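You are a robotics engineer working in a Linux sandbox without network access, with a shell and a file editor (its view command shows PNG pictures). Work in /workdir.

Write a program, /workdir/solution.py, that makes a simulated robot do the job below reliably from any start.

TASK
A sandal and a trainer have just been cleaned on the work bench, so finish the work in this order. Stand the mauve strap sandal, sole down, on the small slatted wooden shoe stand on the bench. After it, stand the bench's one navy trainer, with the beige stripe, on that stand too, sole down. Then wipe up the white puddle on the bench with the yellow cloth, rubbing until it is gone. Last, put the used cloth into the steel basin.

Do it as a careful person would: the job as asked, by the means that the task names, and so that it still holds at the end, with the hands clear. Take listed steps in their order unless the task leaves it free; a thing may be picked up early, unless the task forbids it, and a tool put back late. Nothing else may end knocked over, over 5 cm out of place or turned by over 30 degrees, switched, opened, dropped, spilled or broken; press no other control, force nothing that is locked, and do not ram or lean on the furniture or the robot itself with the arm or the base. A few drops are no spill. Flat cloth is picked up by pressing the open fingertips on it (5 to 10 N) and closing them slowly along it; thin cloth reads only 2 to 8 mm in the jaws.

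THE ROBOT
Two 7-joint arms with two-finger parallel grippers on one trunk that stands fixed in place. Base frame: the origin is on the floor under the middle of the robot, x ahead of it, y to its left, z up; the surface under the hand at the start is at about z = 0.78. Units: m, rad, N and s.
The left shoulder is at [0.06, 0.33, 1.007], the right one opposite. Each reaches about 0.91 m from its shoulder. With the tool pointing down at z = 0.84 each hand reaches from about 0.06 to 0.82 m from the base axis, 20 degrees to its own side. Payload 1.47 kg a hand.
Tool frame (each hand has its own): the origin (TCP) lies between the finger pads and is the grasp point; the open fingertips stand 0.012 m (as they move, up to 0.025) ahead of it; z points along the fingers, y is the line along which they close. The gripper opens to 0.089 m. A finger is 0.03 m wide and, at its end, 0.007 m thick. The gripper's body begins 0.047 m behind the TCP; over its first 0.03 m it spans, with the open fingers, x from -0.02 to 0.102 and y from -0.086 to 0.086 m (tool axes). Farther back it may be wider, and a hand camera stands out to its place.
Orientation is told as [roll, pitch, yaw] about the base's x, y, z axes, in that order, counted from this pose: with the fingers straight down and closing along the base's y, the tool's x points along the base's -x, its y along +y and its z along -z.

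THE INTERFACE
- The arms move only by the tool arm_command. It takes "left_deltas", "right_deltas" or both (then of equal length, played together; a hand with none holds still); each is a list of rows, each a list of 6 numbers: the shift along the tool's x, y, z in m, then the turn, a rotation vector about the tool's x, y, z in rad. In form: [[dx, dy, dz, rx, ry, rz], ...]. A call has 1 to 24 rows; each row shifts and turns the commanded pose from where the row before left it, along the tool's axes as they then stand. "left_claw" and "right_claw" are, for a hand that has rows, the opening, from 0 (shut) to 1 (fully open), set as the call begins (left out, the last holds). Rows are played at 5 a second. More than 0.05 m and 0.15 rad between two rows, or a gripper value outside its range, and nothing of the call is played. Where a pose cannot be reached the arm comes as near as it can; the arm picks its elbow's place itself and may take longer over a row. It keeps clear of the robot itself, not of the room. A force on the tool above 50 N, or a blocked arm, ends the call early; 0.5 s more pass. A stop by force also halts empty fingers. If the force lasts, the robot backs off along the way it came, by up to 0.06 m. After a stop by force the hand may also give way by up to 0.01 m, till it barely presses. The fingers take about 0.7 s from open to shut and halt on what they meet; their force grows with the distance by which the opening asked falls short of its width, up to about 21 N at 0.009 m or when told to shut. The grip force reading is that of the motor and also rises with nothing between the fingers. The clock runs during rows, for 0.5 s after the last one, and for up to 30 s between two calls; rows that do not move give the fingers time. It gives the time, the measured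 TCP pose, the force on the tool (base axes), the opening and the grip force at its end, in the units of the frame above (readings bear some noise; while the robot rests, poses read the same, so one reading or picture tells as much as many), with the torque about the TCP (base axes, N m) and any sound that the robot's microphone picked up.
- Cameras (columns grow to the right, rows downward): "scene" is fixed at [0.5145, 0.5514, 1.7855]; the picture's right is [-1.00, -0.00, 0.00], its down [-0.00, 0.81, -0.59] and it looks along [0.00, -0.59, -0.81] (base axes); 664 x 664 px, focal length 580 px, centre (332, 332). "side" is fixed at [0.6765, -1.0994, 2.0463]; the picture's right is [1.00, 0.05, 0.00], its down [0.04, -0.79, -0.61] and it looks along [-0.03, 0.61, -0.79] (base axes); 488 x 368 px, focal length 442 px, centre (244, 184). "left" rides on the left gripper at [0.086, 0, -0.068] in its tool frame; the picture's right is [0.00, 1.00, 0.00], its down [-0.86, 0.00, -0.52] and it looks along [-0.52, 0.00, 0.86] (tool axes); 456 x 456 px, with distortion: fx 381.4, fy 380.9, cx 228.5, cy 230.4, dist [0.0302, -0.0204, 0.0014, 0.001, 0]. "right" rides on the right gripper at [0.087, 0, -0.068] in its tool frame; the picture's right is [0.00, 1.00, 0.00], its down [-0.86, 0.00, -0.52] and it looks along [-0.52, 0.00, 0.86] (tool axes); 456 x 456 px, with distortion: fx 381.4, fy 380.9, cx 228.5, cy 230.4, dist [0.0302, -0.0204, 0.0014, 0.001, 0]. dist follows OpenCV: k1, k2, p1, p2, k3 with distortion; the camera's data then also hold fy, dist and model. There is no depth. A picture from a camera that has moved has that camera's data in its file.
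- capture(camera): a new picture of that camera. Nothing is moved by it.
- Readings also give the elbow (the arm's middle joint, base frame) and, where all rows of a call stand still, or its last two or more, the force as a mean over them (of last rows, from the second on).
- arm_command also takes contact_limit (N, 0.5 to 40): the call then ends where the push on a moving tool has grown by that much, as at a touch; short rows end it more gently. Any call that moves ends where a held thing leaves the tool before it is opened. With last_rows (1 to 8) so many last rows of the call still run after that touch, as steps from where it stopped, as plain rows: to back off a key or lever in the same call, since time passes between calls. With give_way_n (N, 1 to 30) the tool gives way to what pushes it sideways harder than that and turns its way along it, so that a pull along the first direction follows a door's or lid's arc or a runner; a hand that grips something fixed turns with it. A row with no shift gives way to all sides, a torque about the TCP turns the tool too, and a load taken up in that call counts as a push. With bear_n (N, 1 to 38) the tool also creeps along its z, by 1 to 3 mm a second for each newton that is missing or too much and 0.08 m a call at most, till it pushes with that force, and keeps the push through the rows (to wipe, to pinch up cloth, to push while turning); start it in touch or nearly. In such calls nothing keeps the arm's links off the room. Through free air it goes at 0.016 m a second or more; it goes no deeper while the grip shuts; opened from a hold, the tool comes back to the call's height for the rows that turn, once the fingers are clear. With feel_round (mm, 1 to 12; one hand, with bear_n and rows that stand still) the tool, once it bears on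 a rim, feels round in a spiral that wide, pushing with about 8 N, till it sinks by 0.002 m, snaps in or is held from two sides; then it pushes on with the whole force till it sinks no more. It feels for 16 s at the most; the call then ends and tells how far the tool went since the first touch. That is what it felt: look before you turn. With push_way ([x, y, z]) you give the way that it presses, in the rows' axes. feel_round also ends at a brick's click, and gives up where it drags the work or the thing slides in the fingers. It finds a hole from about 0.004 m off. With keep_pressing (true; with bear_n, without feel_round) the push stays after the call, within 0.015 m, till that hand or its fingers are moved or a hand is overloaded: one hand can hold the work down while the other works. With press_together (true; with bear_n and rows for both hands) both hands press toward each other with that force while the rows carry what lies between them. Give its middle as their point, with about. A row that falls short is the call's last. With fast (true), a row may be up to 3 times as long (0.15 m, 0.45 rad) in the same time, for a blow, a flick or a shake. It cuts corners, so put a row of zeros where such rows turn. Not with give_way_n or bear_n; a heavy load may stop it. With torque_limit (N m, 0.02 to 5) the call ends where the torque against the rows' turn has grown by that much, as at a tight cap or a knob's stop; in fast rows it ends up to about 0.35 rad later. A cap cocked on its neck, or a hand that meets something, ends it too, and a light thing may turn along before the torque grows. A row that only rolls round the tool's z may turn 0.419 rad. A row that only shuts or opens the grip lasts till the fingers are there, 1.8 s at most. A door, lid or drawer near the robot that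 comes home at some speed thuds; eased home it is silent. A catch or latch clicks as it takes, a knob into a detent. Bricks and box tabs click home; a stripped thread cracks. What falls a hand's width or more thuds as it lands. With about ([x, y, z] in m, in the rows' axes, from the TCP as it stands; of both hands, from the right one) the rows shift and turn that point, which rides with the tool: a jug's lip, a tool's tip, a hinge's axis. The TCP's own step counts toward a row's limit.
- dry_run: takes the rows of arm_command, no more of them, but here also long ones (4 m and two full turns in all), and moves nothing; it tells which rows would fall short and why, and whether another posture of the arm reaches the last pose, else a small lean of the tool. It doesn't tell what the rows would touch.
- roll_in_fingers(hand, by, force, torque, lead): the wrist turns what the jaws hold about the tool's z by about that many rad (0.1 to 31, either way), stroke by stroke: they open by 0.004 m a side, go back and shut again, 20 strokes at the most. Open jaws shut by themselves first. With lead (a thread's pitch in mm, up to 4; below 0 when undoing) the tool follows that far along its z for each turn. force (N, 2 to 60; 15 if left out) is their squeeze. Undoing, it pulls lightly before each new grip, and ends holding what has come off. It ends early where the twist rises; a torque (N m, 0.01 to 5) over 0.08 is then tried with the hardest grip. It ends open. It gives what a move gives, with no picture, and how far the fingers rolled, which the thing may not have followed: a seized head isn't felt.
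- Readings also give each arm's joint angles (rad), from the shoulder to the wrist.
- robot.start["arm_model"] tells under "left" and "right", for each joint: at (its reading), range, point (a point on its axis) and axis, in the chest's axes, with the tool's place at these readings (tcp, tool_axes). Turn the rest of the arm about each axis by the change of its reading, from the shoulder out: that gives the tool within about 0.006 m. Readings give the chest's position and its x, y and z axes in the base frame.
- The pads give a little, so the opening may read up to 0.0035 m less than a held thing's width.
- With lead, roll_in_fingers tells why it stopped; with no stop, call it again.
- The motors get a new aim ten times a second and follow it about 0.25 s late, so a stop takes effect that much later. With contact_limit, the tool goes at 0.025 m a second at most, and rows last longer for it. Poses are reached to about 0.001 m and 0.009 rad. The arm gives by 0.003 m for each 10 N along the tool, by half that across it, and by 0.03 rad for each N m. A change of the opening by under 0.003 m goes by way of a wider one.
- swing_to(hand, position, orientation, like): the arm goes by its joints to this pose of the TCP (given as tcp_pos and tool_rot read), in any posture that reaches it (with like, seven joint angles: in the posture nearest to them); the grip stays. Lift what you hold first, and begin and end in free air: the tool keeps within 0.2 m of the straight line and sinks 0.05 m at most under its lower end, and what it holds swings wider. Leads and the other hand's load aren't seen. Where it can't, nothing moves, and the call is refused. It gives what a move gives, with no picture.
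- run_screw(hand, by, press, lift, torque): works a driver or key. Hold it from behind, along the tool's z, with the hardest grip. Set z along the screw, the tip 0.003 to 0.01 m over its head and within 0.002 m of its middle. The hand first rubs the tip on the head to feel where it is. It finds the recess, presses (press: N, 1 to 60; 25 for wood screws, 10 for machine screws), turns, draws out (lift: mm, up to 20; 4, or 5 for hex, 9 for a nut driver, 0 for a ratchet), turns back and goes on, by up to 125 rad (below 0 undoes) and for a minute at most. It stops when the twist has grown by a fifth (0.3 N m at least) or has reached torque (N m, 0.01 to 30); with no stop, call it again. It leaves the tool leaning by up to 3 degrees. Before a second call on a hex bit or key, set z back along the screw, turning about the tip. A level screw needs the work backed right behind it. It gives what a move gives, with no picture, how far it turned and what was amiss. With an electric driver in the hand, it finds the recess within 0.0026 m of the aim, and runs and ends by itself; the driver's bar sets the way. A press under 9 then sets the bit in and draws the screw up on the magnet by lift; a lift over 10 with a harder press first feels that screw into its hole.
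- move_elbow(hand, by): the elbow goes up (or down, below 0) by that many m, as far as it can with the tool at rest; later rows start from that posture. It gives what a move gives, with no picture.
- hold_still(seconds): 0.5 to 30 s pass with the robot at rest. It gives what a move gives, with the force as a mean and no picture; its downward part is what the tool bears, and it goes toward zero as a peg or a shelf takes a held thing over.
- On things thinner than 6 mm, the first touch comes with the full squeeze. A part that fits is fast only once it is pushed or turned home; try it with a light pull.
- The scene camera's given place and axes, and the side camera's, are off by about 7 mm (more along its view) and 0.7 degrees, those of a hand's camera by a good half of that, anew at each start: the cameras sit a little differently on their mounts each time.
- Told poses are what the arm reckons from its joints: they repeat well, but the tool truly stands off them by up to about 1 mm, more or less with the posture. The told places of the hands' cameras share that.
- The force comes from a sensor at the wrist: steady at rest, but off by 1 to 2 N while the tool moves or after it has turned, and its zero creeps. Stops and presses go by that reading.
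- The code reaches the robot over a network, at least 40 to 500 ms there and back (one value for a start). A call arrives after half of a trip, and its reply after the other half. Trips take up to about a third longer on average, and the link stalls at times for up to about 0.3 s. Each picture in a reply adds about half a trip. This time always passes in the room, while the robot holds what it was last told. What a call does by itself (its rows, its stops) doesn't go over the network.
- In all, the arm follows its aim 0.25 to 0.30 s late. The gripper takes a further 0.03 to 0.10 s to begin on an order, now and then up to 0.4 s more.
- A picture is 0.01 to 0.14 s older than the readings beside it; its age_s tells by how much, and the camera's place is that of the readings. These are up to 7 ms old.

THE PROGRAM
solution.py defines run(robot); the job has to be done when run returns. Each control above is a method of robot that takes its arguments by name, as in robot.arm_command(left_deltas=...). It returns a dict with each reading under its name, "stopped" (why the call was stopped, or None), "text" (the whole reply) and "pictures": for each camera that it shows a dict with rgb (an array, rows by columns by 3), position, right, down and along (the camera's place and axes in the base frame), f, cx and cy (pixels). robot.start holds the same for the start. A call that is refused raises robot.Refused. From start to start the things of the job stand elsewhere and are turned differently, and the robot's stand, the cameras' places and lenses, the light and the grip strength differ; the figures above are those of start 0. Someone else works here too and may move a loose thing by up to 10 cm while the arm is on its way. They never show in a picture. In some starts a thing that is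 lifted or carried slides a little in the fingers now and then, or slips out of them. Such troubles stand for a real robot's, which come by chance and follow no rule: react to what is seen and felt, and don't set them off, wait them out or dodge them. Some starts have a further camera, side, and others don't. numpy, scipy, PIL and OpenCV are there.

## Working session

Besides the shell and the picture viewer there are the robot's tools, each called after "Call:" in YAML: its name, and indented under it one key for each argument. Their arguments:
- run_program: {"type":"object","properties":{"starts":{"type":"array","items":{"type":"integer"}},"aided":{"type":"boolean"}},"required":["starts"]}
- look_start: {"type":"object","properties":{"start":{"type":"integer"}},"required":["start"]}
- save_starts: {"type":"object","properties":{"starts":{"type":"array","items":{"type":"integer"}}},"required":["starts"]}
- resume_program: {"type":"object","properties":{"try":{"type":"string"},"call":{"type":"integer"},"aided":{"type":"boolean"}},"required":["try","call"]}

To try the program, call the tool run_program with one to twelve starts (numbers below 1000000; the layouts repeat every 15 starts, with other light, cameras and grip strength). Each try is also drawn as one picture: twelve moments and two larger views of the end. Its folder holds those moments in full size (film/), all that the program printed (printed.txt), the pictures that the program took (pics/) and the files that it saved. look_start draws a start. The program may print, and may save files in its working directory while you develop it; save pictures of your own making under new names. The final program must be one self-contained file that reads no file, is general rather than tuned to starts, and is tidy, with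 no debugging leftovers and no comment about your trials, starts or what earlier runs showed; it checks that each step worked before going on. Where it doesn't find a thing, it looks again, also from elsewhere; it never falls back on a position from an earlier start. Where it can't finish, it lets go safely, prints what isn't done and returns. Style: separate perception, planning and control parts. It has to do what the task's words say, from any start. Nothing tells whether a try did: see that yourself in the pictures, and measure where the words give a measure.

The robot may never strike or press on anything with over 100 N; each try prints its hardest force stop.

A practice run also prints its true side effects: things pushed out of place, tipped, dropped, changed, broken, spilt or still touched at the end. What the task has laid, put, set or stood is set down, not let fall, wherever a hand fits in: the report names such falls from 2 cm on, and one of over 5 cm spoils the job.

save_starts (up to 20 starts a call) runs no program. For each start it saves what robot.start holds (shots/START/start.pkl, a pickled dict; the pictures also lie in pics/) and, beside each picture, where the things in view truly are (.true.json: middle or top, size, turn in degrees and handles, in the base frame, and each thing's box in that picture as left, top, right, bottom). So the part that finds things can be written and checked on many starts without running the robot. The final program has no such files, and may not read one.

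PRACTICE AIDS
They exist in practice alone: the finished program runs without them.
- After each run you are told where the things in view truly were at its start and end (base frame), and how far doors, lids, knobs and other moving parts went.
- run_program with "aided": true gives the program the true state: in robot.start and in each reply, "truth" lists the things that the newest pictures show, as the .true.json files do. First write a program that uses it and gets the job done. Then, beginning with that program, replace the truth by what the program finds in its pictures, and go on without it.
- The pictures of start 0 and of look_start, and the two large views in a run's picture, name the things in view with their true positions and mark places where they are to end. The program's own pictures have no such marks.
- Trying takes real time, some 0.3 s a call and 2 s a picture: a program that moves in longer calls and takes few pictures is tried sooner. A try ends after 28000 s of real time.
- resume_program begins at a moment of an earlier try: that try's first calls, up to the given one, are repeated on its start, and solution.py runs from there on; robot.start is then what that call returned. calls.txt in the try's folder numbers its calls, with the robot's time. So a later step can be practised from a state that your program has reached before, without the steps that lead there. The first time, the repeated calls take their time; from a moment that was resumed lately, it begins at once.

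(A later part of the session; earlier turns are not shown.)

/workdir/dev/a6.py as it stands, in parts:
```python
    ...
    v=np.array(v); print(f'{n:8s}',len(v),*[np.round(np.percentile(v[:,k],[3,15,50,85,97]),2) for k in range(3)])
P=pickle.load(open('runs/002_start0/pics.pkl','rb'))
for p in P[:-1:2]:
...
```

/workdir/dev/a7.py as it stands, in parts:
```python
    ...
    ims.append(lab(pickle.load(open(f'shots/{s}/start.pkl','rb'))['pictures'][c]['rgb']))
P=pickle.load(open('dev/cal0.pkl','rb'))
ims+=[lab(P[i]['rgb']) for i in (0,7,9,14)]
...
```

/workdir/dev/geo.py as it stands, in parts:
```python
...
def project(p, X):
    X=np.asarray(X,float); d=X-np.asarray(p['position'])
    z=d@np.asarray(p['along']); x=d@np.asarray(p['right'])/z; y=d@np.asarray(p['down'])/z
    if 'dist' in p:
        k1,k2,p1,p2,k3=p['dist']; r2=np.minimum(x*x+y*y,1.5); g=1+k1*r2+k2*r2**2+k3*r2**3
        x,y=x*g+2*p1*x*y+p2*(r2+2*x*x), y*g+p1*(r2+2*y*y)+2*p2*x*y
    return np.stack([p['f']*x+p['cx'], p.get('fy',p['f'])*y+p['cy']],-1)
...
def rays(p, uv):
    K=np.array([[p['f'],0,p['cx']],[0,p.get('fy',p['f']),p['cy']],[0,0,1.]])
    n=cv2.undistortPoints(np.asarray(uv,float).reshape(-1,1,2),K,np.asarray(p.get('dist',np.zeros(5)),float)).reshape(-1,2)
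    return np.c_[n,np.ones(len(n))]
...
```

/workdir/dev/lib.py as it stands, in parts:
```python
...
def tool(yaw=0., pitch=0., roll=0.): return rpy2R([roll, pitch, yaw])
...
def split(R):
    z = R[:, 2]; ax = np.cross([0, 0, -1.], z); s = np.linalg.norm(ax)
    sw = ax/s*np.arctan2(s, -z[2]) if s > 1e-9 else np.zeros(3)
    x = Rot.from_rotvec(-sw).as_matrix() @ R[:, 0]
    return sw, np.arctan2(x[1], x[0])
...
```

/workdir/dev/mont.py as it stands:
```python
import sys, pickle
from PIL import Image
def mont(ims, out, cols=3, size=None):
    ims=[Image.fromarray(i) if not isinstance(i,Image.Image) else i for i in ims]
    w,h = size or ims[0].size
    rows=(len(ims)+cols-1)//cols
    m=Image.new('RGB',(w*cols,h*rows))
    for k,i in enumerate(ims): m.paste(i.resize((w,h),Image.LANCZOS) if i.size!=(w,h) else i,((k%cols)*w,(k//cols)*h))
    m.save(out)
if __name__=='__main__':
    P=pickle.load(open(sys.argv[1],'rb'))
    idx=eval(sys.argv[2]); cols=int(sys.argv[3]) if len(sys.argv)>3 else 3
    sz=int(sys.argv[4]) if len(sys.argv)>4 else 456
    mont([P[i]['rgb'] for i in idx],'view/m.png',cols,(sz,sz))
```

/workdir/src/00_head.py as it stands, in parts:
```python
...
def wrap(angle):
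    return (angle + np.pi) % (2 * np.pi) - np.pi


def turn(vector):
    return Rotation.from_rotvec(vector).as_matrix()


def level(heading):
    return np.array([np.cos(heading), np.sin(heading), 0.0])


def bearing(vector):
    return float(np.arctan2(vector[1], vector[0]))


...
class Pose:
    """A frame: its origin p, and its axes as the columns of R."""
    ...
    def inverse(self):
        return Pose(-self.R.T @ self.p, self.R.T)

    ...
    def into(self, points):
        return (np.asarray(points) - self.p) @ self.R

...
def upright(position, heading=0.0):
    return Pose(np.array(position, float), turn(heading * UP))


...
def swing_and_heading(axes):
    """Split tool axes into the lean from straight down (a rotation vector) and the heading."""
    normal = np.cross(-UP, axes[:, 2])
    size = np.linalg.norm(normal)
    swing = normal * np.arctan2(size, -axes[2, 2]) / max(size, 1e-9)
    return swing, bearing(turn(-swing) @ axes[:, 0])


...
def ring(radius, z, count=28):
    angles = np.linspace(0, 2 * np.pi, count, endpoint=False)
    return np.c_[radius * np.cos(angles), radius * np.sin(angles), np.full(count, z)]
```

View /workdir/view/m.png

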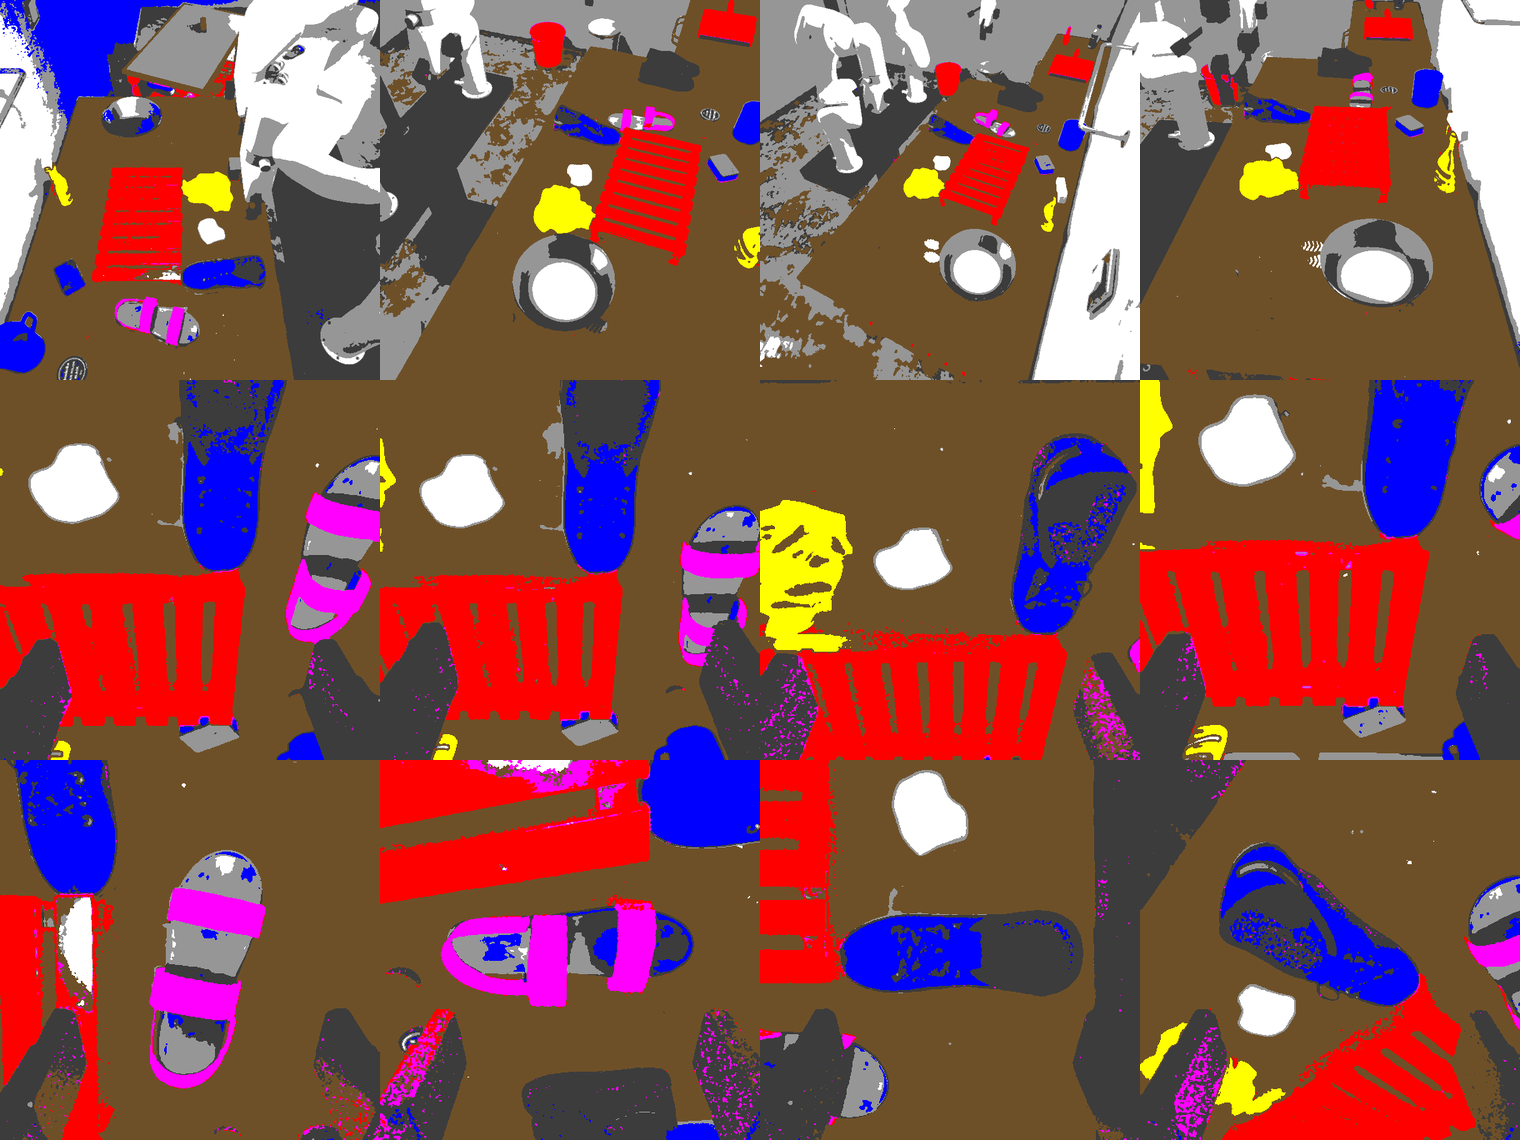

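```bash
cd /workdir; cat > src/10_models.py <<'EOF'

# ======================================================================== models of the things
#
# A thing's frame has its origin under its middle, z up and x along it (a shoe's toe is at +x).
# Its shape is a list of convex pieces, each with the look it has in a picture.

@dataclass(frozen=True)
class Thing:
    name: str
    size: tuple
    pieces: list
    mark: str
    least_mark: float
    headings: tuple


def loft(sections):
    """Convex pieces between successive cross-sections."""
    return [np.vstack(pair) for pair in zip(sections, sections[1:])]


def section(x, *levels):
    """A cross-section at x, from (half width, height) pairs."""
    return np.array([(x, side * width, z) for width, z in levels for side in (-1, 1)])


def arch(x_from, x_to, path):
    return loft([np.array([(x_from, y, z), (x_to, y, z)]) for y, z in path])


SOLE_OUTLINE = [(-0.122, 0.004), (-0.112, 0.019), (-0.097, 0.029), (-0.075, 0.034), (-0.015, 0.035),
                (0.040, 0.044), (0.062, 0.044), (0.092, 0.034), (0.112, 0.019), (0.122, 0.004)]
TOE_STRAP = [(-0.047, 0.008), (-0.045, 0.030), (-0.022, 0.044), (0.022, 0.046), (0.045, 0.032), (0.047, 0.008)]
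INSTEP_STRAP = [(-0.037, 0.024), (-0.034, 0.055), (-0.014, 0.080), (0.016, 0.089), (0.040, 0.072), (0.039, 0.024)]
HEEL_STRAP = [(-0.040, -0.038), (-0.085, -0.035), (-0.114, -0.016), (-0.114, 0.018), (-0.085, 0.037), (-0.040, 0.040)]

SANDAL = Thing(
    "sandal", (0.244, 0.096, 0.09),
    [("footbed", piece) for piece in loft([section(x, (w, 0.014), (w, 0.017)) for x, w in SOLE_OUTLINE])]
    + [("strap", piece) for piece in arch(0.039, 0.071, TOE_STRAP) + arch(-0.037, -0.006, INSTEP_STRAP)
       + loft([np.array([(x, y, 0.027), (x, y, 0.049)]) for x, y in HEEL_STRAP])],
    "mauve", 0.2, tuple(np.arange(12) * np.pi / 6))

# x, then the upper's half width and height at the welt, at its shoulder and at its top
TRAINER_SECTIONS = [(-0.126, 0.010, 0.028, 0.010, 0.060, 0.008, 0.095),
                    (-0.110, 0.030, 0.028, 0.030, 0.060, 0.028, 0.095),
                    (-0.080, 0.038, 0.025, 0.038, 0.060, 0.037, 0.082),
                    (-0.020, 0.036, 0.022, 0.034, 0.060, 0.015, 0.095),
                    (0.030, 0.041, 0.020, 0.036, 0.050, 0.015, 0.078),
                    (0.070, 0.043, 0.020, 0.037, 0.042, 0.015, 0.060),
                    (0.105, 0.031, 0.022, 0.027, 0.038, 0.010, 0.050),
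                    (0.126, 0.008, 0.024, 0.007, 0.032, 0.003, 0.038)]

TRAINER = Thing(
    "trainer", (0.259, 0.091, 0.11),
    [("upper", piece) for piece in loft([section(row[0], row[1:3], row[3:5], row[5:7]) for row in TRAINER_SECTIONS])],
    "navy", 0.15, tuple(np.arange(12) * np.pi / 6))

STAND = Thing(
    "shoe stand", (0.43, 0.26, 0.066),
    [("slats", box((-0.215, 0.215), (-0.13, 0.13), (0.054, 0.066)))]
    + [("slats", box((-0.21, 0.21), (y - 0.011, y + 0.011), (0.03, 0.054))) for y in (-0.115, 0.115)],
    "red", 0.35, tuple(np.arange(6) * np.pi / 6))

BASIN_RADIUS = 0.122
BASIN = Thing("basin", (0.244, 0.244, 0.078), [("steel", ring(BASIN_RADIUS, 0.078))], "grey", 0.7, (0.0,))

FULL_OPENING = 0.0887
UPPER_ARM, FOREARM, FOREARM_CRANK = 0.2977, 0.3512, 0.2225
WRIST_BEHIND_TCP, WRIST_OFFSET = 0.247, 0.076
GRIPPER_BODY = [np.vstack([box((-0.02, 0.02), (-0.04, 0.04), (-0.047,)), ring(0.044, -0.12, 8)]),
                np.vstack([ring(0.046, z, 8) for z in (-0.12, -0.17, -0.22, -0.29)]),
                box((-0.062, -0.03), (-0.025, 0.025), (-0.13, -0.085)),
                box((0.07, 0.11), (-0.022, 0.022), (-0.10, -0.056))]


def fingertip_length(width):
    """How far the fingertips stand ahead of the TCP; they swing forward as they close."""
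    return 0.025 - 0.013 * (width / FULL_OPENING) ** 2


def finger_pieces(width):
    """The fingers and their knuckles, in the tool frame."""
    inner, tip = width / 2, fingertip_length(width)
    pieces = []
    for side in (-1, 1):
        pieces.append(np.vstack([box((-0.016, 0.016), (side * inner, side * (inner + 0.007)), (tip,)),
                                 box((-0.016, 0.016), (side * inner, side * (inner + 0.014)), (tip - 0.035,))]))
        pieces.append(np.vstack([box((-0.018, 0.018), (side * inner, side * (inner + 0.02)), (tip - 0.03,)),
                                 box((-0.018, 0.018), (side * inner, side * (inner + 0.041)), (-0.05, -0.077))]))
    return pieces


def wrist_point(hand, tool):
    along = tool.R[:, 2]
    behind = tool.p - WRIST_BEHIND_TCP * along
    outward = level(bearing(behind - SHOULDER[hand]))
    outward -= (outward @ along) * along
    return behind - WRIST_OFFSET * outward / np.linalg.norm(outward)

EOF
cat > src/20_perception.py <<'EOF'

# ======================================================================== perception

def soft(*tests):
    """+1 where all tests clearly hold, -1 where one clearly fails."""
    return np.clip(np.minimum.reduce(tests), -1, 1).astype(np.float32)


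def colour_maps(rgb):
    """How much each pixel looks like each material. Colours are taken relative to the
    bench's wood, which cancels the camera's exposure and colour cast."""
    logs = np.log(cv2.GaussianBlur(rgb.astype(np.float32), (0, 0), 0.8) + 8)
    shades = np.dstack([logs[..., 0] - logs[..., 1], logs[..., 2] - logs[..., 1], logs.mean(axis=2)])
    hue, saturation, value = cv2.split(cv2.cvtColor(rgb, cv2.COLOR_RGB2HSV))
    wood = (hue > 7) & (hue < 19) & (saturation > 70) & (value > 50)
    wood_shade = np.median(shades[wood], axis=0) if wood.mean() > 0.02 else (0.33, -0.30, 4.65)
    redder, bluer, lighter = np.moveaxis(shades - wood_shade, 2, 0)
    cool = 1.56 * bluer - 1.72 * redder
    pink = 0.74 * bluer + 0.67 * redder
    maps = {"grey": soft((cool - 0.45) / 0.2, (1.8 - cool) / 0.2),
            "mauve": soft((pink - 0.12) / 0.05, (cool - 0.25) / 0.15, (1.15 - cool) / 0.15),
            "red": soft((pink - 0.09) / 0.04, (0.3 - cool) / 0.15, (bluer + 0.2) / 0.1),
            "navy": soft((cool - 1.14) / 0.08, (1.8 - cool) / 0.2, (0.3 - lighter) / 0.2, (pink + 0.04) / 0.04),
            "yellow": soft((-0.3 - bluer) / 0.15, (0.15 - redder) / 0.1),
            "white": soft((cool - 0.55) / 0.2, (0.1 - pink) / 0.05, (lighter - 0.1) / 0.15),
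            "wood": soft((0.4 - abs(cool)) / 0.15, (0.09 - abs(pink)) / 0.04)}
    not_wood = np.maximum(maps["grey"], maps["mauve"])
    maps["strap"] = 0.4 * not_wood + 0.6 * maps["mauve"]
    maps["footbed"] = 0.6 * not_wood + 0.4 * np.minimum(maps["grey"], -maps["mauve"])
    maps["upper"] = np.minimum(soft((cool - 0.6) / 0.2, (1.8 - cool) / 0.2, (0.4 - lighter) / 0.2),
                               0.75 + 0.25 * maps["navy"])
    maps["slats"] = np.maximum(maps["red"], 0) - 0.7 * np.maximum(maps["wood"], 0)
    maps["steel"] = maps["grey"]
    return maps


@dataclass(frozen=True)
class Camera:
    pose: Pose
    focal: np.ndarray
    centre: np.ndarray
    distortion: tuple

    @staticmethod
    def of(picture):
        axes = np.column_stack([picture["right"], picture["down"], picture["along"]])
        return Camera(Pose(np.array(picture["position"], float), axes),
                      np.array([picture["f"], picture.get("fy", picture["f"])]),
                      np.array([picture["cx"], picture["cy"]]), tuple(picture.get("dist", np.zeros(5))))

    def shifted(self, shift):
        return replace(self, pose=self.pose.shifted(shift))

    def project(self, points):
        return self.pixels(self.pose.into(points))

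    def pixels(self, local):
        depth = np.maximum(local[..., 2], 0.01)
        x, y = local[..., 0] / depth, local[..., 1] / depth
        k1, k2, p1, p2, k3 = self.distortion
        r2 = np.minimum(x * x + y * y, 1.0)
        gain = 1 + r2 * (k1 + r2 * (k2 + r2 * k3))
        bent = np.stack([x * gain + 2 * p1 * x * y + p2 * (r2 + 2 * x * x),
                         y * gain + 2 * p2 * x * y + p1 * (r2 + 2 * y * y)], axis=-1)
        return np.clip(bent * self.focal + self.centre, -4000, 4000)


def paint(canvas, pixels, value):
    hull = cv2.convexHull(np.round(pixels * 16).astype(np.int32))
    cv2.fillConvexPoly(canvas, hull, value, cv2.LINE_8, 4)


class View:
    """A picture as material maps, which are zero where the robot hides the scene."""

    def __init__(self, rgb, camera, robot_pieces):
        self.camera = camera
        hidden = np.zeros(rgb.shape[:2], np.uint8)
        for piece in robot_pieces:
            if camera.pose.into(piece)[:, 2].max() > 0.02:
                paint(hidden, camera.project(piece), 1)
        self.clear = 1 - cv2.dilate(hidden, np.ones((9, 9), np.uint8))
        self.maps = {name: values * self.clear for name, values in colour_maps(rgb).items()}
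        self.maps["clear"] = self.clear.astype(np.float32)

    def sample(self, name, points):
        """A map's values at a 2-D grid of points in space."""
        pixels = self.camera.project(points).astype(np.float32)
        return cv2.remap(self.maps[name], pixels[..., 0], pixels[..., 1], cv2.INTER_LINEAR)

    def silhouette(self, thing, pose, margin=0):
        """The picture's window round a thing, and the mask of each look in it."""
        counts = np.cumsum([len(piece) for _, piece in thing.pieces])
        pixels = self.camera.project(pose.out(np.vstack([piece for _, piece in thing.pieces])))
        limit = self.clear.shape[::-1]
        low = np.clip(pixels.min(axis=0) - 1 - margin, 0, limit).astype(int)
        high = np.clip(pixels.max(axis=0) + 2 + margin, 0, limit).astype(int)
        if np.any(high <= low):
            return None, {}
        looks = list(dict.fromkeys(look for look, _ in thing.pieces))
        labels = np.zeros((high - low)[::-1], np.uint8)
        for (look, _), corners in zip(thing.pieces, np.split(pixels - low, counts)):
            paint(labels, corners, looks.index(look) + 1)
        window = np.s_[low[1]:high[1], low[0]:high[0]]
        return window, {look: labels == index + 1 for index, look in enumerate(looks)}

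    def pixel_area(self, point):
        return (np.linalg.norm(point - self.camera.pose.p) / self.camera.focal[0]) ** 2

    def evidence(self, thing, pose):
        """The area (m^2) that looks as the thing would at this pose, less the area that does not."""
        window, masks = self.silhouette(thing, pose)
        return sum(float(self.maps[look][window][mask].sum()) for look, mask in masks.items())


@dataclass(frozen=True)
class Sighting:
    """A fitted pose. `match` is how well the inside looks right (-1 to 1), `mark` the share with
    the thing's own colour, `apart` the share of its border that looks different, and `seen`
    the share of it that is in view."""
    pose: Pose
    match: float
    mark: float
    apart: float
    seen: float

    @property
    def quality(self):
        return self.match * self.apart


def judge(thing, pose, view):
    border = max(3, int(0.012 / np.sqrt(view.pixel_area(pose.p))))
    window, masks = view.silhouette(thing, pose, border + 1)
    if window is None:
        return Sighting(pose, -1.0, 0.0, 0.0, 0.0)
    clear = view.clear[window] > 0
    whole = np.any(list(masks.values()), axis=0)
    inside = whole & clear
    rim = (cv2.dilate(whole.astype(np.uint8), np.ones((2 * border + 1,) * 2, np.uint8)) > 0) & ~whole & clear
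    if inside.sum() < 50 or not rim.any():
        return Sighting(pose, -1.0, 0.0, 0.0, 0.0)
    alike = np.max([view.maps[look][window] for look in masks], axis=0)
    corners = view.camera.project(pose.out(np.vstack([piece for _, piece in thing.pieces])))
    framed = np.mean(np.all((corners >= 0) & (corners < view.clear.shape[::-1]), axis=1))
    return Sighting(pose, view.evidence(thing, pose) / inside.sum(),
                    float(np.mean(view.maps[thing.mark][window][inside] > 0)),
                    float(np.mean(alike[rim] < 0.3)), framed * inside.sum() / whole.sum())


def climb(score, pose, moves, scale, finest):
    """Pattern search: try each move both ways, and halve the moves when none helps."""
    best = score(pose)
    while scale >= finest:
        improved = False
        for move, sign in product(moves, (1, -1)):
            trial = Pose(pose.p + sign * scale * move[:3], turn(sign * scale * move[3:]) @ pose.R)
            value = score(trial)
            if value > best:
                pose, best, improved = trial, value, True
        if not improved:
            scale /= 2
    return pose


def fit(thing, pose, views, coarsest=0.016, finest=0.0005):
    """Slide and turn a thing on its support till its outline suits the pictures best."""
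    moves = [np.r_[pose_axis, 0, 0, 0] for pose_axis in (level(pose.heading), level(pose.heading + np.pi / 2))]
    if len(thing.headings) > 1:
        moves.append(np.r_[0, 0, 0, 2 * UP / thing.size[0]])
    weights = [view.pixel_area(pose.p) for view in views]

    def score(trial):
        return sum(weight * view.evidence(thing, trial) for weight, view in zip(weights, views))
    return climb(score, pose, moves, coarsest, finest)


def plan_grid(x_range, y_range, z, cell):
    xs, ys = np.meshgrid(np.arange(*x_range, cell), np.arange(*y_range, cell), indexing="ij")
    return np.dstack([xs, ys, np.full_like(xs, z)])


def colour_spots(thing, view, count=4):
    """Places in the work area where the thing's own colour stands out from what is round it."""
    cell = 0.005
    grid = plan_grid(*WORK_AREA, BENCH_Z + 0.7 * thing.size[2], cell)
    present = np.maximum(view.sample(thing.mark, grid), 0)
    spread = 0.22 * np.hypot(*thing.size[:2]) / cell
    standing_out = cv2.GaussianBlur(present, (0, 0), spread) - cv2.GaussianBlur(present, (0, 0), 2 * spread)
    spots = []
    for _ in range(count):
        index = np.unravel_index(np.argmax(standing_out), standing_out.shape)
        if standing_out[index] < 0.01:
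            break
        spots.append(grid[index])
        standing_out[np.linalg.norm(grid - grid[index], axis=2) < 0.5 * thing.size[0]] = 0
    return spots


def is_sound(thing, sighting):
    return sighting.match > 0.4 and sighting.mark > thing.least_mark and sighting.apart > 0.45 and sighting.seen > 0.4


def search(thing, view, support_at):
    """The best sighting of a thing standing upright anywhere in the view, or None."""
    sightings = []
    for spot in colour_spots(thing, view):
        for z in support_at(spot):
            rough = [fit(thing, upright((*spot[:2], z), heading), [view], 0.032, 0.016) for heading in thing.headings]
            rough.sort(key=lambda pose: -view.evidence(thing, pose))
            sightings += [judge(thing, fit(thing, pose, [view], 0.008, 0.001), view) for pose in rough[:3]]
    return max((s for s in sightings if is_sound(thing, s)), key=lambda s: s.quality * s.seen ** 0.25, default=None)


FINGER_OUTLINE = np.array([(0.015, 0.0515, -0.008), (0.015, 0.0515, 0.0115), (0.015, 0.0444, 0.0115),
                           (-0.015, 0.0444, 0.0115), (-0.015, 0.0444, -0.015)])


def mounting_error(brightness, camera):
    """The shift (tool axes) of a hand camera from its told place that puts the open fingers' outline
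    on the dark edges in `brightness`. `camera` is given in the tool frame."""
    points, normals = [], []
    for side in (-1, 1):
        outline = FINGER_OUTLINE * (1, side, 1)
        middle = camera.project(outline).mean(axis=0)
        for a, b in zip(outline, outline[1:]):
            ends = camera.project(np.array([a, b]))
            normal = np.array([ends[0, 1] - ends[1, 1], ends[1, 0] - ends[0, 0]])
            normal *= np.sign(normal @ (ends.mean(axis=0) - middle)) / np.linalg.norm(normal)
            points += list(np.linspace(a, b, 10)[2:-2])
            normals += [normal] * 6
    points, normals = np.array(points), np.array(normals)
    shift = np.zeros(3)
    for step, count, gap in ((0.0015, 11, 4.0), (0.0005, 4, 2.0), (0.0002, 3, 1.5)):
        shifts = shift + step * box(*[np.arange(-count, count + 1)] * 3)
        pixels = camera.project(points - shifts[:, None])
        outer, inner = (cv2.remap(brightness, (pixels + way * gap * normals).astype(np.float32), None,
                                  cv2.INTER_LINEAR, borderMode=cv2.BORDER_REPLICATE) for way in (1, -1))
        shift = shifts[np.argmax(np.tanh(1.5 * (outer - inner)).sum(axis=1))]
    return shift

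EOF
cat > dev/common.py <<'EOF'
import sys, pickle, json, glob, time
sys.path.insert(0,'/workdir/dev')
_src=''.join(open(f).read() for f in sorted(glob.glob('/workdir/src/*.py')))
exec(compile(_src,'solution','exec'))
from mont import mont
NAMES={'sandal':'mauve sandal','trainer':'navy trainer','shoe stand':'slatted shoe stand','basin':'steel basin'}
def truth(s):
    seen={}
    for f in sorted(glob.glob(f'/workdir/shots/{s}/pics/*.true.json')):
        for t in json.load(open(f))['things']: seen[t['name']]=t
    return seen
def true_pose(T,thing):
    t=T[NAMES[thing.name]]; c=t.get('centre',t.get('top')); z=t.get('foot_top_z',[0.78])[0]
    return upright((c[0],c[1],z),np.radians(t['yaw']+(0 if thing is STAND else 90)))
def toolpose(st,h): return Pose(np.array(st[h+'_tcp_pos']),Rotation.from_euler('xyz',st[h+'_tool_rot']).as_matrix()@np.diag([-1.,1,-1]))
def pieces_of(st,cam):
    out=[]
    for h in HANDS:
        T=toolpose(st,h); out+=[T.out(p) for p in finger_pieces(st[h+'_gripper_width'])]
        if cam!=h:
            out+=[T.out(p) for p in GRIPPER_BODY]
            j=[SHOULDER[h]-0.3*UP,SHOULDER[h],np.array(st[h+'_elbow']),wrist_point(h,T),T.out([0,0,-0.25])]
            cube=box(*[(-0.06,0.06)]*3)
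            if cam not in HANDS: out+=[np.vstack([a+cube,b+cube]) for a,b in zip(j,j[1:])]
    return out
def overlay(rgb,view,thing,pose,col=(0,255,0)):
    w,m=view.silhouette(thing,pose)
    for k in m.values():
        cs,_=cv2.findContours(k.astype(np.uint8),cv2.RETR_LIST,cv2.CHAIN_APPROX_NONE,offset=(w[1].start,w[0].start)); cv2.drawContours(rgb,cs,-1,col,1)
    return rgb
EOF
cat > dev/fit_shapes.py <<'EOF'
from common import *
import geo
P=pickle.load(open('dev/cal0.pkl','rb')); T=truth(0)
P0=pickle.load(open('runs/002_start0/pics.pkl','rb'))[:-1]
br=np.mean([np.log(p['rgb'][...,0].astype(np.float32)+8) for p in P0],0)
Tl=toolpose(P0[1]['state'],'left'); c=Camera.of(P0[1]); c=replace(c,pose=Tl.inverse()@c.pose)
t0=time.time(); sh=mounting_error(br,c); print('fingers',sh,time.time()-t0,'features',Tl.R.T@(P[1]['position']-P0[1]['position']))
for p in P0[:6]: print('   single',mounting_error(np.log(p['rgb'][...,0].astype(np.float32)+8),c))
V=[View(p['rgb'],Camera.of(p),pieces_of(p['state'],'left')) for p in P]
pose=true_pose(T,TRAINER); vs=V[9:]
def mk(S): return replace(TRAINER,pieces=[("upper", piece) for piece in loft([section(row[0], row[1:3], row[3:5], row[5:7]) for row in S])])
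for v in vs: v.maps['upper']=np.where(v.maps['upper']>0,np.minimum(v.maps['upper']*1.5,0.8),v.maps['upper'])
S=np.array(TRAINER_SECTIONS); S0=S.copy()
sc=lambda S:sum(v.evidence(mk(S),pose) for v in vs)-((S-S0)**2).sum()*2e5
best=sc(S)
for st in (0.004,0.002,0.001):
    for it in range(5):
        for i in range(len(S)):
            for j in range(7):
                for sg in (1,-1):
                    Q=S.copy(); Q[i,j]+=sg*st
                    if Q[i,j]<0.002 and j>0: continue
                    v=sc(Q)
                    if v>best: best,S=v,Q
print(np.round(S,3).tolist())
ims=[]
for i in (9,10,11,14,15,12): ims.append(overlay(P[i]['rgb'].copy(),V[i],mk(S),pose))
for i in (0,1,6): ims.append(overlay(overlay(P[i]['rgb'].copy(),V[i],SANDAL,true_pose(T,SANDAL)),V[i],STAND,true_pose(T,STAND),(0,255,255))*(0.5+0.5*V[i].clear[...,None]))
mont([i.astype(np.uint8) for i in ims],'view/m.png',3,(420,420))
for i,v in enumerate(V):
    th=SANDAL if i<9 else TRAINER; tp=true_pose(T,th)
    if th is TRAINER: th=mk(S)
    f=fit(th,tp,[v]); j=judge(th,f,v); print(i,np.round(tp.into(f.p)*1000,1),np.round(np.degrees(wrap(f.heading-tp.heading)),1),np.round([j.match,j.mark,j.apart,j.seen],2))
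EOF
python3 dev/fit_shapes.py
```

```text
fingers [ 0.003  -0.0035 -0.0083] 0.135101318359375 features [ 0.0031927  -0.00262847 -0.01023616]
   single [ 0.003  -0.0035 -0.0083]
   single [ 0.003  -0.0035 -0.0082]
   single [ 0.003  -0.0035 -0.0083]
   single [ 0.003  -0.0035 -0.0083]
   single [ 0.003  -0.0035 -0.0083]
   single [ 0.003  -0.0035 -0.0082]
[[-0.122, 0.026, 0.025, 0.016, 0.06, 0.002, 0.083], [-0.106, 0.038, 0.034, 0.03, 0.06, 0.026, 0.107], [-0.086, 0.036, 0.031, 0.038, 0.06, 0.041, 0.086], [-0.019, 0.038, 0.026, 0.033, 0.059, 0.02, 0.095], [0.036, 0.042, 0.028, 0.037, 0.05, 0.01, 0.078], [0.072, 0.043, 0.028, 0.038, 0.043, 0.015, 0.06], [0.109, 0.031, 0.026, 0.028, 0.035, 0.01, 0.046], [0.122, 0.015, 0.03, 0.012, 0.036, 0.004, 0.036]]
0 [0. 1. 0.] 0.5 [0.96 0.42 0.86 1.  ]
1 [-0.5  1.   0. ] -0.5 [0.95 0.4  0.8  1.  ]
2 [-0.5  1.   0. ] -0.9 [0.94 0.44 0.82 1.  ]
3 [0.  0.5 0. ] -0.9 [0.94 0.44 0.81 1.  ]
4 [-0.5  0.5  0. ] -1.2 [0.94 0.44 0.81 1.  ]
5 [0. 0. 0.] -0.7 [0.97 0.44 0.83 1.  ]
6 [-0.  1.  0.] 0.2 [0.93 0.47 0.83 1.  ]
7 [0. 0. 0.] 0.5 [0.92 0.54 0.88 1.  ]
8 [ 0.5 -0.   0. ] 0.0 [0.97 0.42 0.84 1.  ]
9 [ 0.  -0.5  0. ] 0.2 [0.76 0.51 0.94 1.  ]
10 [-0.5  0.   0. ] 0.4 [0.74 0.67 0.9  1.  ]
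11 [-1.  0.  0.] 0.4 [0.75 0.55 0.94 1.  ]
12 [ 0.  -0.5  0. ] 0.0 [0.77 0.55 0.93 1.  ]
13 [0.5 0.  0. ] 0.2 [0.77 0.58 0.95 1.  ]
14 [0. 0. 0.] 0.2 [0.74 0.56 0.93 1.  ]
15 [0. 0. 0.] 1.3 [0.71 0.59 0.95 1.  ]
16 [ 0. -1.  0.] 0.4 [0.76 0.51 0.95 1.  ]
```

View /workdir/view/m.png

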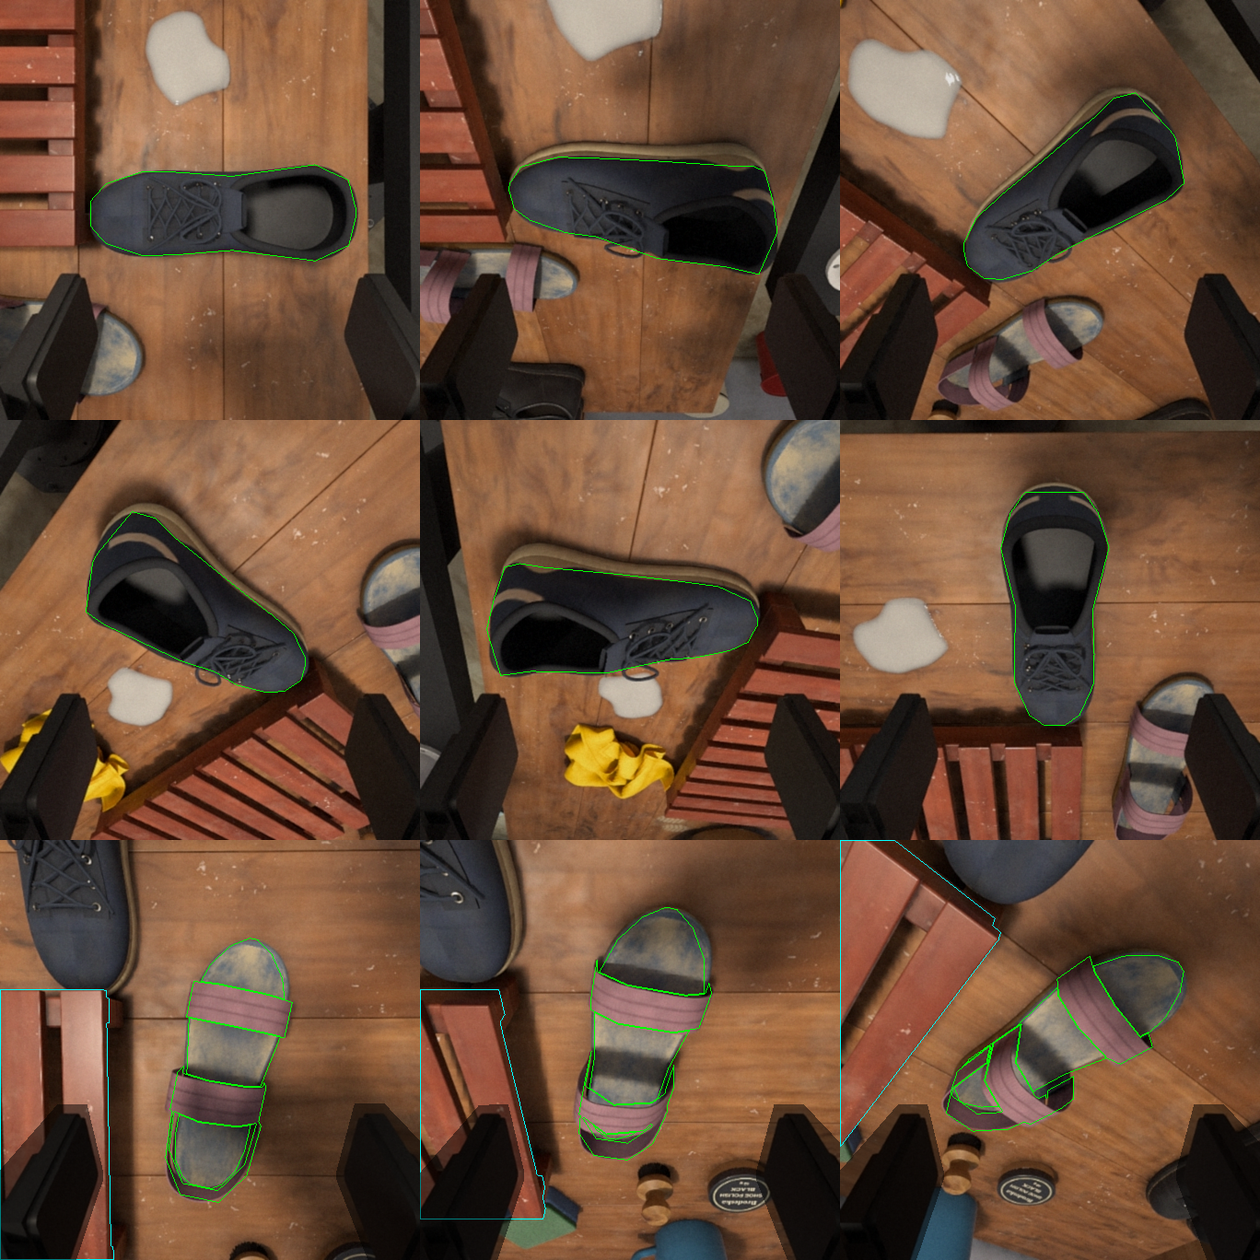

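```bash
cd /workdir; python3 - <<'EOF'
import re
s=open('src/10_models.py').read()
a=s.index('TRAINER_SECTIONS = '); b=s.index('TRAINER = Thing')
s=s[:a]+'''TRAINER_SECTIONS = [(-0.123, 0.022, 0.026, 0.016, 0.060, 0.004, 0.088),
                    (-0.106, 0.036, 0.032, 0.030, 0.060, 0.026, 0.104),
                    (-0.086, 0.037, 0.031, 0.038, 0.060, 0.040, 0.086),
                    (-0.019, 0.038, 0.026, 0.033, 0.059, 0.020, 0.095),
                    (0.036, 0.042, 0.028, 0.037, 0.050, 0.010, 0.078),
                    (0.072, 0.043, 0.028, 0.038, 0.043, 0.015, 0.060),
                    (0.109, 0.031, 0.026, 0.028, 0.035, 0.010, 0.046),
                    (0.123, 0.014, 0.030, 0.012, 0.036, 0.004, 0.036)]

'''+s[b:]
s=s.replace("HEEL_STRAP = [(-0.040, -0.038), (-0.085, -0.035), (-0.114, -0.016), (-0.114, 0.018), (-0.085, 0.037), (-0.040, 0.040)]","HEEL_STRAP = [(-0.040, -0.039), (-0.095, -0.033), (-0.120, -0.013), (-0.120, 0.016), (-0.095, 0.036), (-0.040, 0.040)]")
open('src/10_models.py','w').write(s)
EOF
cat > dev/t_search.py <<'EOF'
from common import *
for s in range(20):
    S=pickle.load(open(f'shots/{s}/start.pkl','rb')); T=truth(s)
    for cam in ('scene','side')[:int(sys.argv[1])]:
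        p=S['pictures'][cam]; v=View(p['rgb'],Camera.of(p),pieces_of(S,cam)); line=f'{s:2d} {cam:5s}'; t0=time.time()
        for th in (SANDAL,TRAINER,STAND,BASIN):
            tp=true_pose(T,th); j=search(th,v,lambda spot:[BENCH_Z])
            if j is None:
                j=judge(th,fit(th,tp,[v]),v); line+=' NONE'
            dh=np.degrees(wrap(j.pose.heading-tp.heading)); dh=(dh+90)%180-90 if th is STAND else 0 if th is BASIN else dh
            d=(j.pose.p-tp.p)*1000
            line+=f' |{d[0]:4.0f}{d[1]:4.0f}{dh:4.0f} {j.match:.2f} {j.mark:.2f} {j.apart:.2f} {j.seen:.1f}'
        print(line,f'{time.time()-t0:.0f}s',flush=True)
EOF
python3 dev/t_search.py 1
```

```text
 0 scene |  15   8  -1 0.94 0.40 0.78 1.0 |  17   6   1 0.80 0.66 0.93 1.0 |  16   8  -0 0.76 0.84 0.99 1.0 |  16  13   0 1.00 1.00 0.82 1.0 2s
 1 scene |   8 -13  -2 0.89 0.42 0.90 1.0 |   9 -12   1 0.80 0.72 0.95 1.0 |  10 -14   0 0.79 0.88 0.98 1.0 |  11 -14   0 1.00 1.00 0.68 1.0 2s
 2 scene |  -2  -1  -0 0.93 0.37 0.81 1.0 |  -2  -6   1 0.76 0.60 0.96 1.0 |   2  -6   0 0.76 0.83 0.99 1.0 |   4  -7   0 1.00 1.00 0.70 1.0 2s
 3 scene |   7 -21   1 0.76 0.49 0.95 1.0 |   2 -17  -1 0.73 0.63 0.92 1.0 |   5 -19  -0 0.58 0.70 0.98 1.0 |   6 -11   0 1.00 1.00 0.89 1.0 1s
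 4 scene |   8   2  -1 0.92 0.47 0.81 1.0 |   8  -0   2 0.87 0.79 0.88 1.0 |  12  -3   1 0.73 0.84 0.93 1.0 |  15  -1   0 1.00 1.00 0.79 1.0 1s
 5 scene |  -9 -24  -1 0.64 0.46 0.92 1.0 |  -6 -19  -0 0.62 0.56 0.97 1.0 | -13 -11   0 0.66 0.79 0.97 1.0 |  -7 -14   0 1.00 1.00 0.89 1.0 1s
 6 scene |   5  -3   0 0.86 0.38 0.89 1.0 |   5  -4   2 0.73 0.58 0.97 1.0 |   6  -5   0 0.74 0.85 0.98 1.0 |   6   2   0 1.00 1.00 0.91 1.0 2s
 7 scene |  -8  24  -1 0.78 0.53 0.86 1.0 | -13  20  -1 0.68 0.58 0.97 1.0 |  -4  14   0 0.80 0.89 0.96 1.0 |  -1   0   0 1.00 1.00 0.78 1.0 1s
 8 scene | -15   5  -1 0.73 0.49 0.93 1.0 | -12   3   0 0.72 0.63 1.00 1.0 | -12   2   0 0.59 0.76 0.99 1.0 | -10  -7   0 1.00 1.00 0.66 1.0 1s
 9 scene |  -9  -4  -0 0.86 0.39 0.89 1.0 |  -6  -5   2 0.63 0.48 0.99 1.0 |  -8  -4   0 0.70 0.80 0.98 1.0 |  -3   4   0 1.00 1.00 0.80 1.0 1s
10 scene |   1  -5  -0 0.91 0.35 0.84 1.0 |   5 -10   2 0.74 0.59 0.97 1.0 |   3  -7   1 0.78 0.87 0.98 1.0 |   9  -7   0 1.00 1.00 0.82 1.0 1s
11 scene |  -4  22  -2 0.79 0.66 0.86 1.0 | -10  14   0 0.71 0.65 0.97 1.0 |  -3   8   1 0.92 0.96 0.92 1.0 |  -2  -5   0 1.00 1.00 0.73 1.0 1s
12 scene |  -8  54  -1 0.82 0.33 0.68 1.0 | -20  38  -1 0.62 0.50 0.97 1.0 | -10  28   0 0.94 0.97 0.90 1.0 |  -5   9   0 1.00 1.00 0.76 1.0 1s
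13 scene |  18  12  -1 0.84 0.43 0.93 1.0 |  20  18   2 0.80 0.74 0.87 1.0 |  22  15   1 0.73 0.85 0.97 1.0 |  22  36   0 0.97 0.99 0.98 1.0 1s
14 scene |   1 -19  -3 0.78 0.54 0.87 1.0 |  -3 -16  -1 0.80 0.74 0.98 0.7 |  -2 -14  -0 0.70 0.83 0.99 1.0 |  -3 -19   0 1.00 1.00 0.87 1.0 2s
15 scene |  -8  -1  -2 0.91 0.49 0.83 1.0 | 264-772  88 0.55 0.46 0.48 1.0 |  -9  -4  -0 0.83 0.90 0.97 1.0 NONE | -12   2   0 1.00 1.00 0.76 1.0 2s
16 scene | -16   8  -3 0.88 0.47 0.87 1.0 | -19   8   1 0.87 0.83 0.94 0.9 | -18   3  -1 0.73 0.84 0.97 1.0 | -23  11   0 1.00 1.00 0.65 1.0 1s
17 scene |  -4 -20   2 0.76 0.56 0.72 1.0 |  -7 -12  -3 0.61 0.53 0.99 1.0 | -10  -6   0 0.83 0.90 0.97 1.0 | -10  -8   0 0.98 0.99 0.93 1.0 1s
18 scene |   0   3  -1 0.92 0.43 0.87 1.0 |  -9  -0   2 0.84 0.75 0.77 1.0 |   3   3   0 0.66 0.78 0.96 1.0 |   8   7   0 1.00 1.00 0.84 1.0 1s
19 scene |  -8  -3  -1 0.91 0.48 0.86 1.0 |  -4  -3   2 0.82 0.77 0.97 1.0 |  -6  -3   0 0.75 0.86 0.96 1.0 |  -4   4   0 1.00 1.00 0.88 1.0 1s
```

```bash
cd /workdir; cat > dev/a8.py <<'EOF'
from common import *
import geo
# rail corner nearest the basin end, seen in starts 1, 6, 7, 14 (pixel), in the stand's frame
obs=[(1,(735-664,200)),(6,(83,775-664)),(7,(1226-664,886-664)),(14,(493,830-664)),(15,(767-664,746-664))]
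A=np.zeros((3,3)); b=np.zeros(3)
for s,uv in obs:
    p=pickle.load(open(f'shots/{s}/start.pkl','rb'))['pictures']['scene']; o=p['position']-true_pose(truth(s),STAND).p*[1,1,0]
    d=(geo.rays(p,[uv])@geo.axes(p).T)[0]; d/=np.linalg.norm(d); M=np.eye(3)-np.outer(d,d); A+=M; b+=M@o
print('rail corner rel. stand',np.linalg.solve(A,b))
def posture(hand,tool):
    w=wrist_point(hand,tool)-SHOULDER[hand]; d=np.linalg.norm(w); az=bearing(w)
    fore=np.arctan2(w[2],np.hypot(*w[:2]))-np.arccos(np.clip((d*d+FOREARM**2-UPPER_ARM**2)/(2*d*FOREARM),-1,1))-FOREARM_CRANK
    z=tool.R[:,2]; pitch=np.arctan2(z@level(az),-z[2])-np.pi/2
    return d,fore-pitch,wrap(swing_and_heading(tool.R)[1]-az)
for r in ('002','003','004'):
    for p in pickle.load(open(f'runs/{r}_start0/pics.pkl','rb'))[::2]:
        for h in (['left'] if p['cam']!='right' else ['right']):
            st=p['state']; print(r,h,np.round(posture(h,toolpose(st,h)),2),st[h+'_joint angles'])
EOF
python3 dev/a8.py
```

```text
rail corner rel. stand [ 0.272405   -0.17877278  1.27003793]
002 left [ 0.65  2.25 -3.07] [0.079, 0.977, -0.03, 0.387, 0.065, 2.251, -3.058]
002 left [0.43 1.02 2.27] [2.019, -1.749, -0.871, 1.99, -1.463, 2.135, -3.063]
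002 left [0.43 1.02 2.26] [2.164, -1.897, -0.721, 1.986, -1.6, 2.318, -3.063]
002 left [ 0.43  1.03 -2.16] [2.388, -1.653, -0.915, 1.967, -1.56, 2.257, -1.306]
002 left [ 0.55  1.48 -1.98] [2.334, -1.799, -0.71, 1.431, -1.393, 2.138, -1.012]
002 left [ 0.48  1.39 -0.81] [2.613, -0.99, -1.213, 1.813, -0.939, 1.88, -0.127]
002 left [ 0.41  1.47 -2.64] [2.433, -1.504, -0.791, 2.073, -0.925, 2.194, -1.504]
002 left [0.34 1.32 2.68] [2.391, -1.782, -0.569, 2.29, -1.025, 2.388, -2.281]
002 left [0.5  1.74 2.38] [2.983, -1.381, -0.941, 1.628, -1.236, 2.716, -3.044]
003 left [ 0.49  0.88 -0.14] [0.422, 0.45, -0.382, 1.836, 0.216, 0.892, -0.281]
003 left [ 0.52  1.13 -0.13] [0.433, 0.328, -0.405, 1.703, 0.134, 1.134, -0.218]
003 left [0.52 1.16 1.42] [0.588, 0.358, -0.604, 1.674, 0.218, 1.176, 1.276]
003 left [ 0.49  0.85 -0.13] [0.398, 0.466, -0.353, 1.847, 0.211, 0.864, -0.269]
003 left [ 0.51  1.1  -0.12] [0.405, 0.346, -0.372, 1.716, 0.14, 1.112, -0.218]
004 left [0.28 0.71 0.51] [0.26, -0.232, 0.262, 2.655, 0.098, 0.712, 0.438]
004 left [0.3  0.69 0.48] [0.236, -0.155, 0.255, 2.608, 0.061, 0.684, 0.436]
004 left [0.24 0.73 0.46] [0.253, -0.398, 0.227, 2.796, 0.131, 0.737, 0.368]
004 left [0.3  0.83 2.09] [-0.117, -0.37, 0.593, 2.599, 0.26, 0.855, 1.883]
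004 right [ 0.29  0.62 -0.83] [0.152, -0.602, 0.595, 2.646, -0.051, 0.599, 0.764]
004 right [ 0.32  0.56 -0.41] [0.099, 0.059, 0.3, 2.505, -0.044, 0.557, 0.44]
004 left [0.44 1.71 1.14] [-0.276, -0.656, -0.108, 2.077, -0.07, 1.714, 1.232]
004 left [0.44 1.71 1.14] [-0.276, -0.656, -0.108, 2.077, -0.07, 1.714, 1.232]
```

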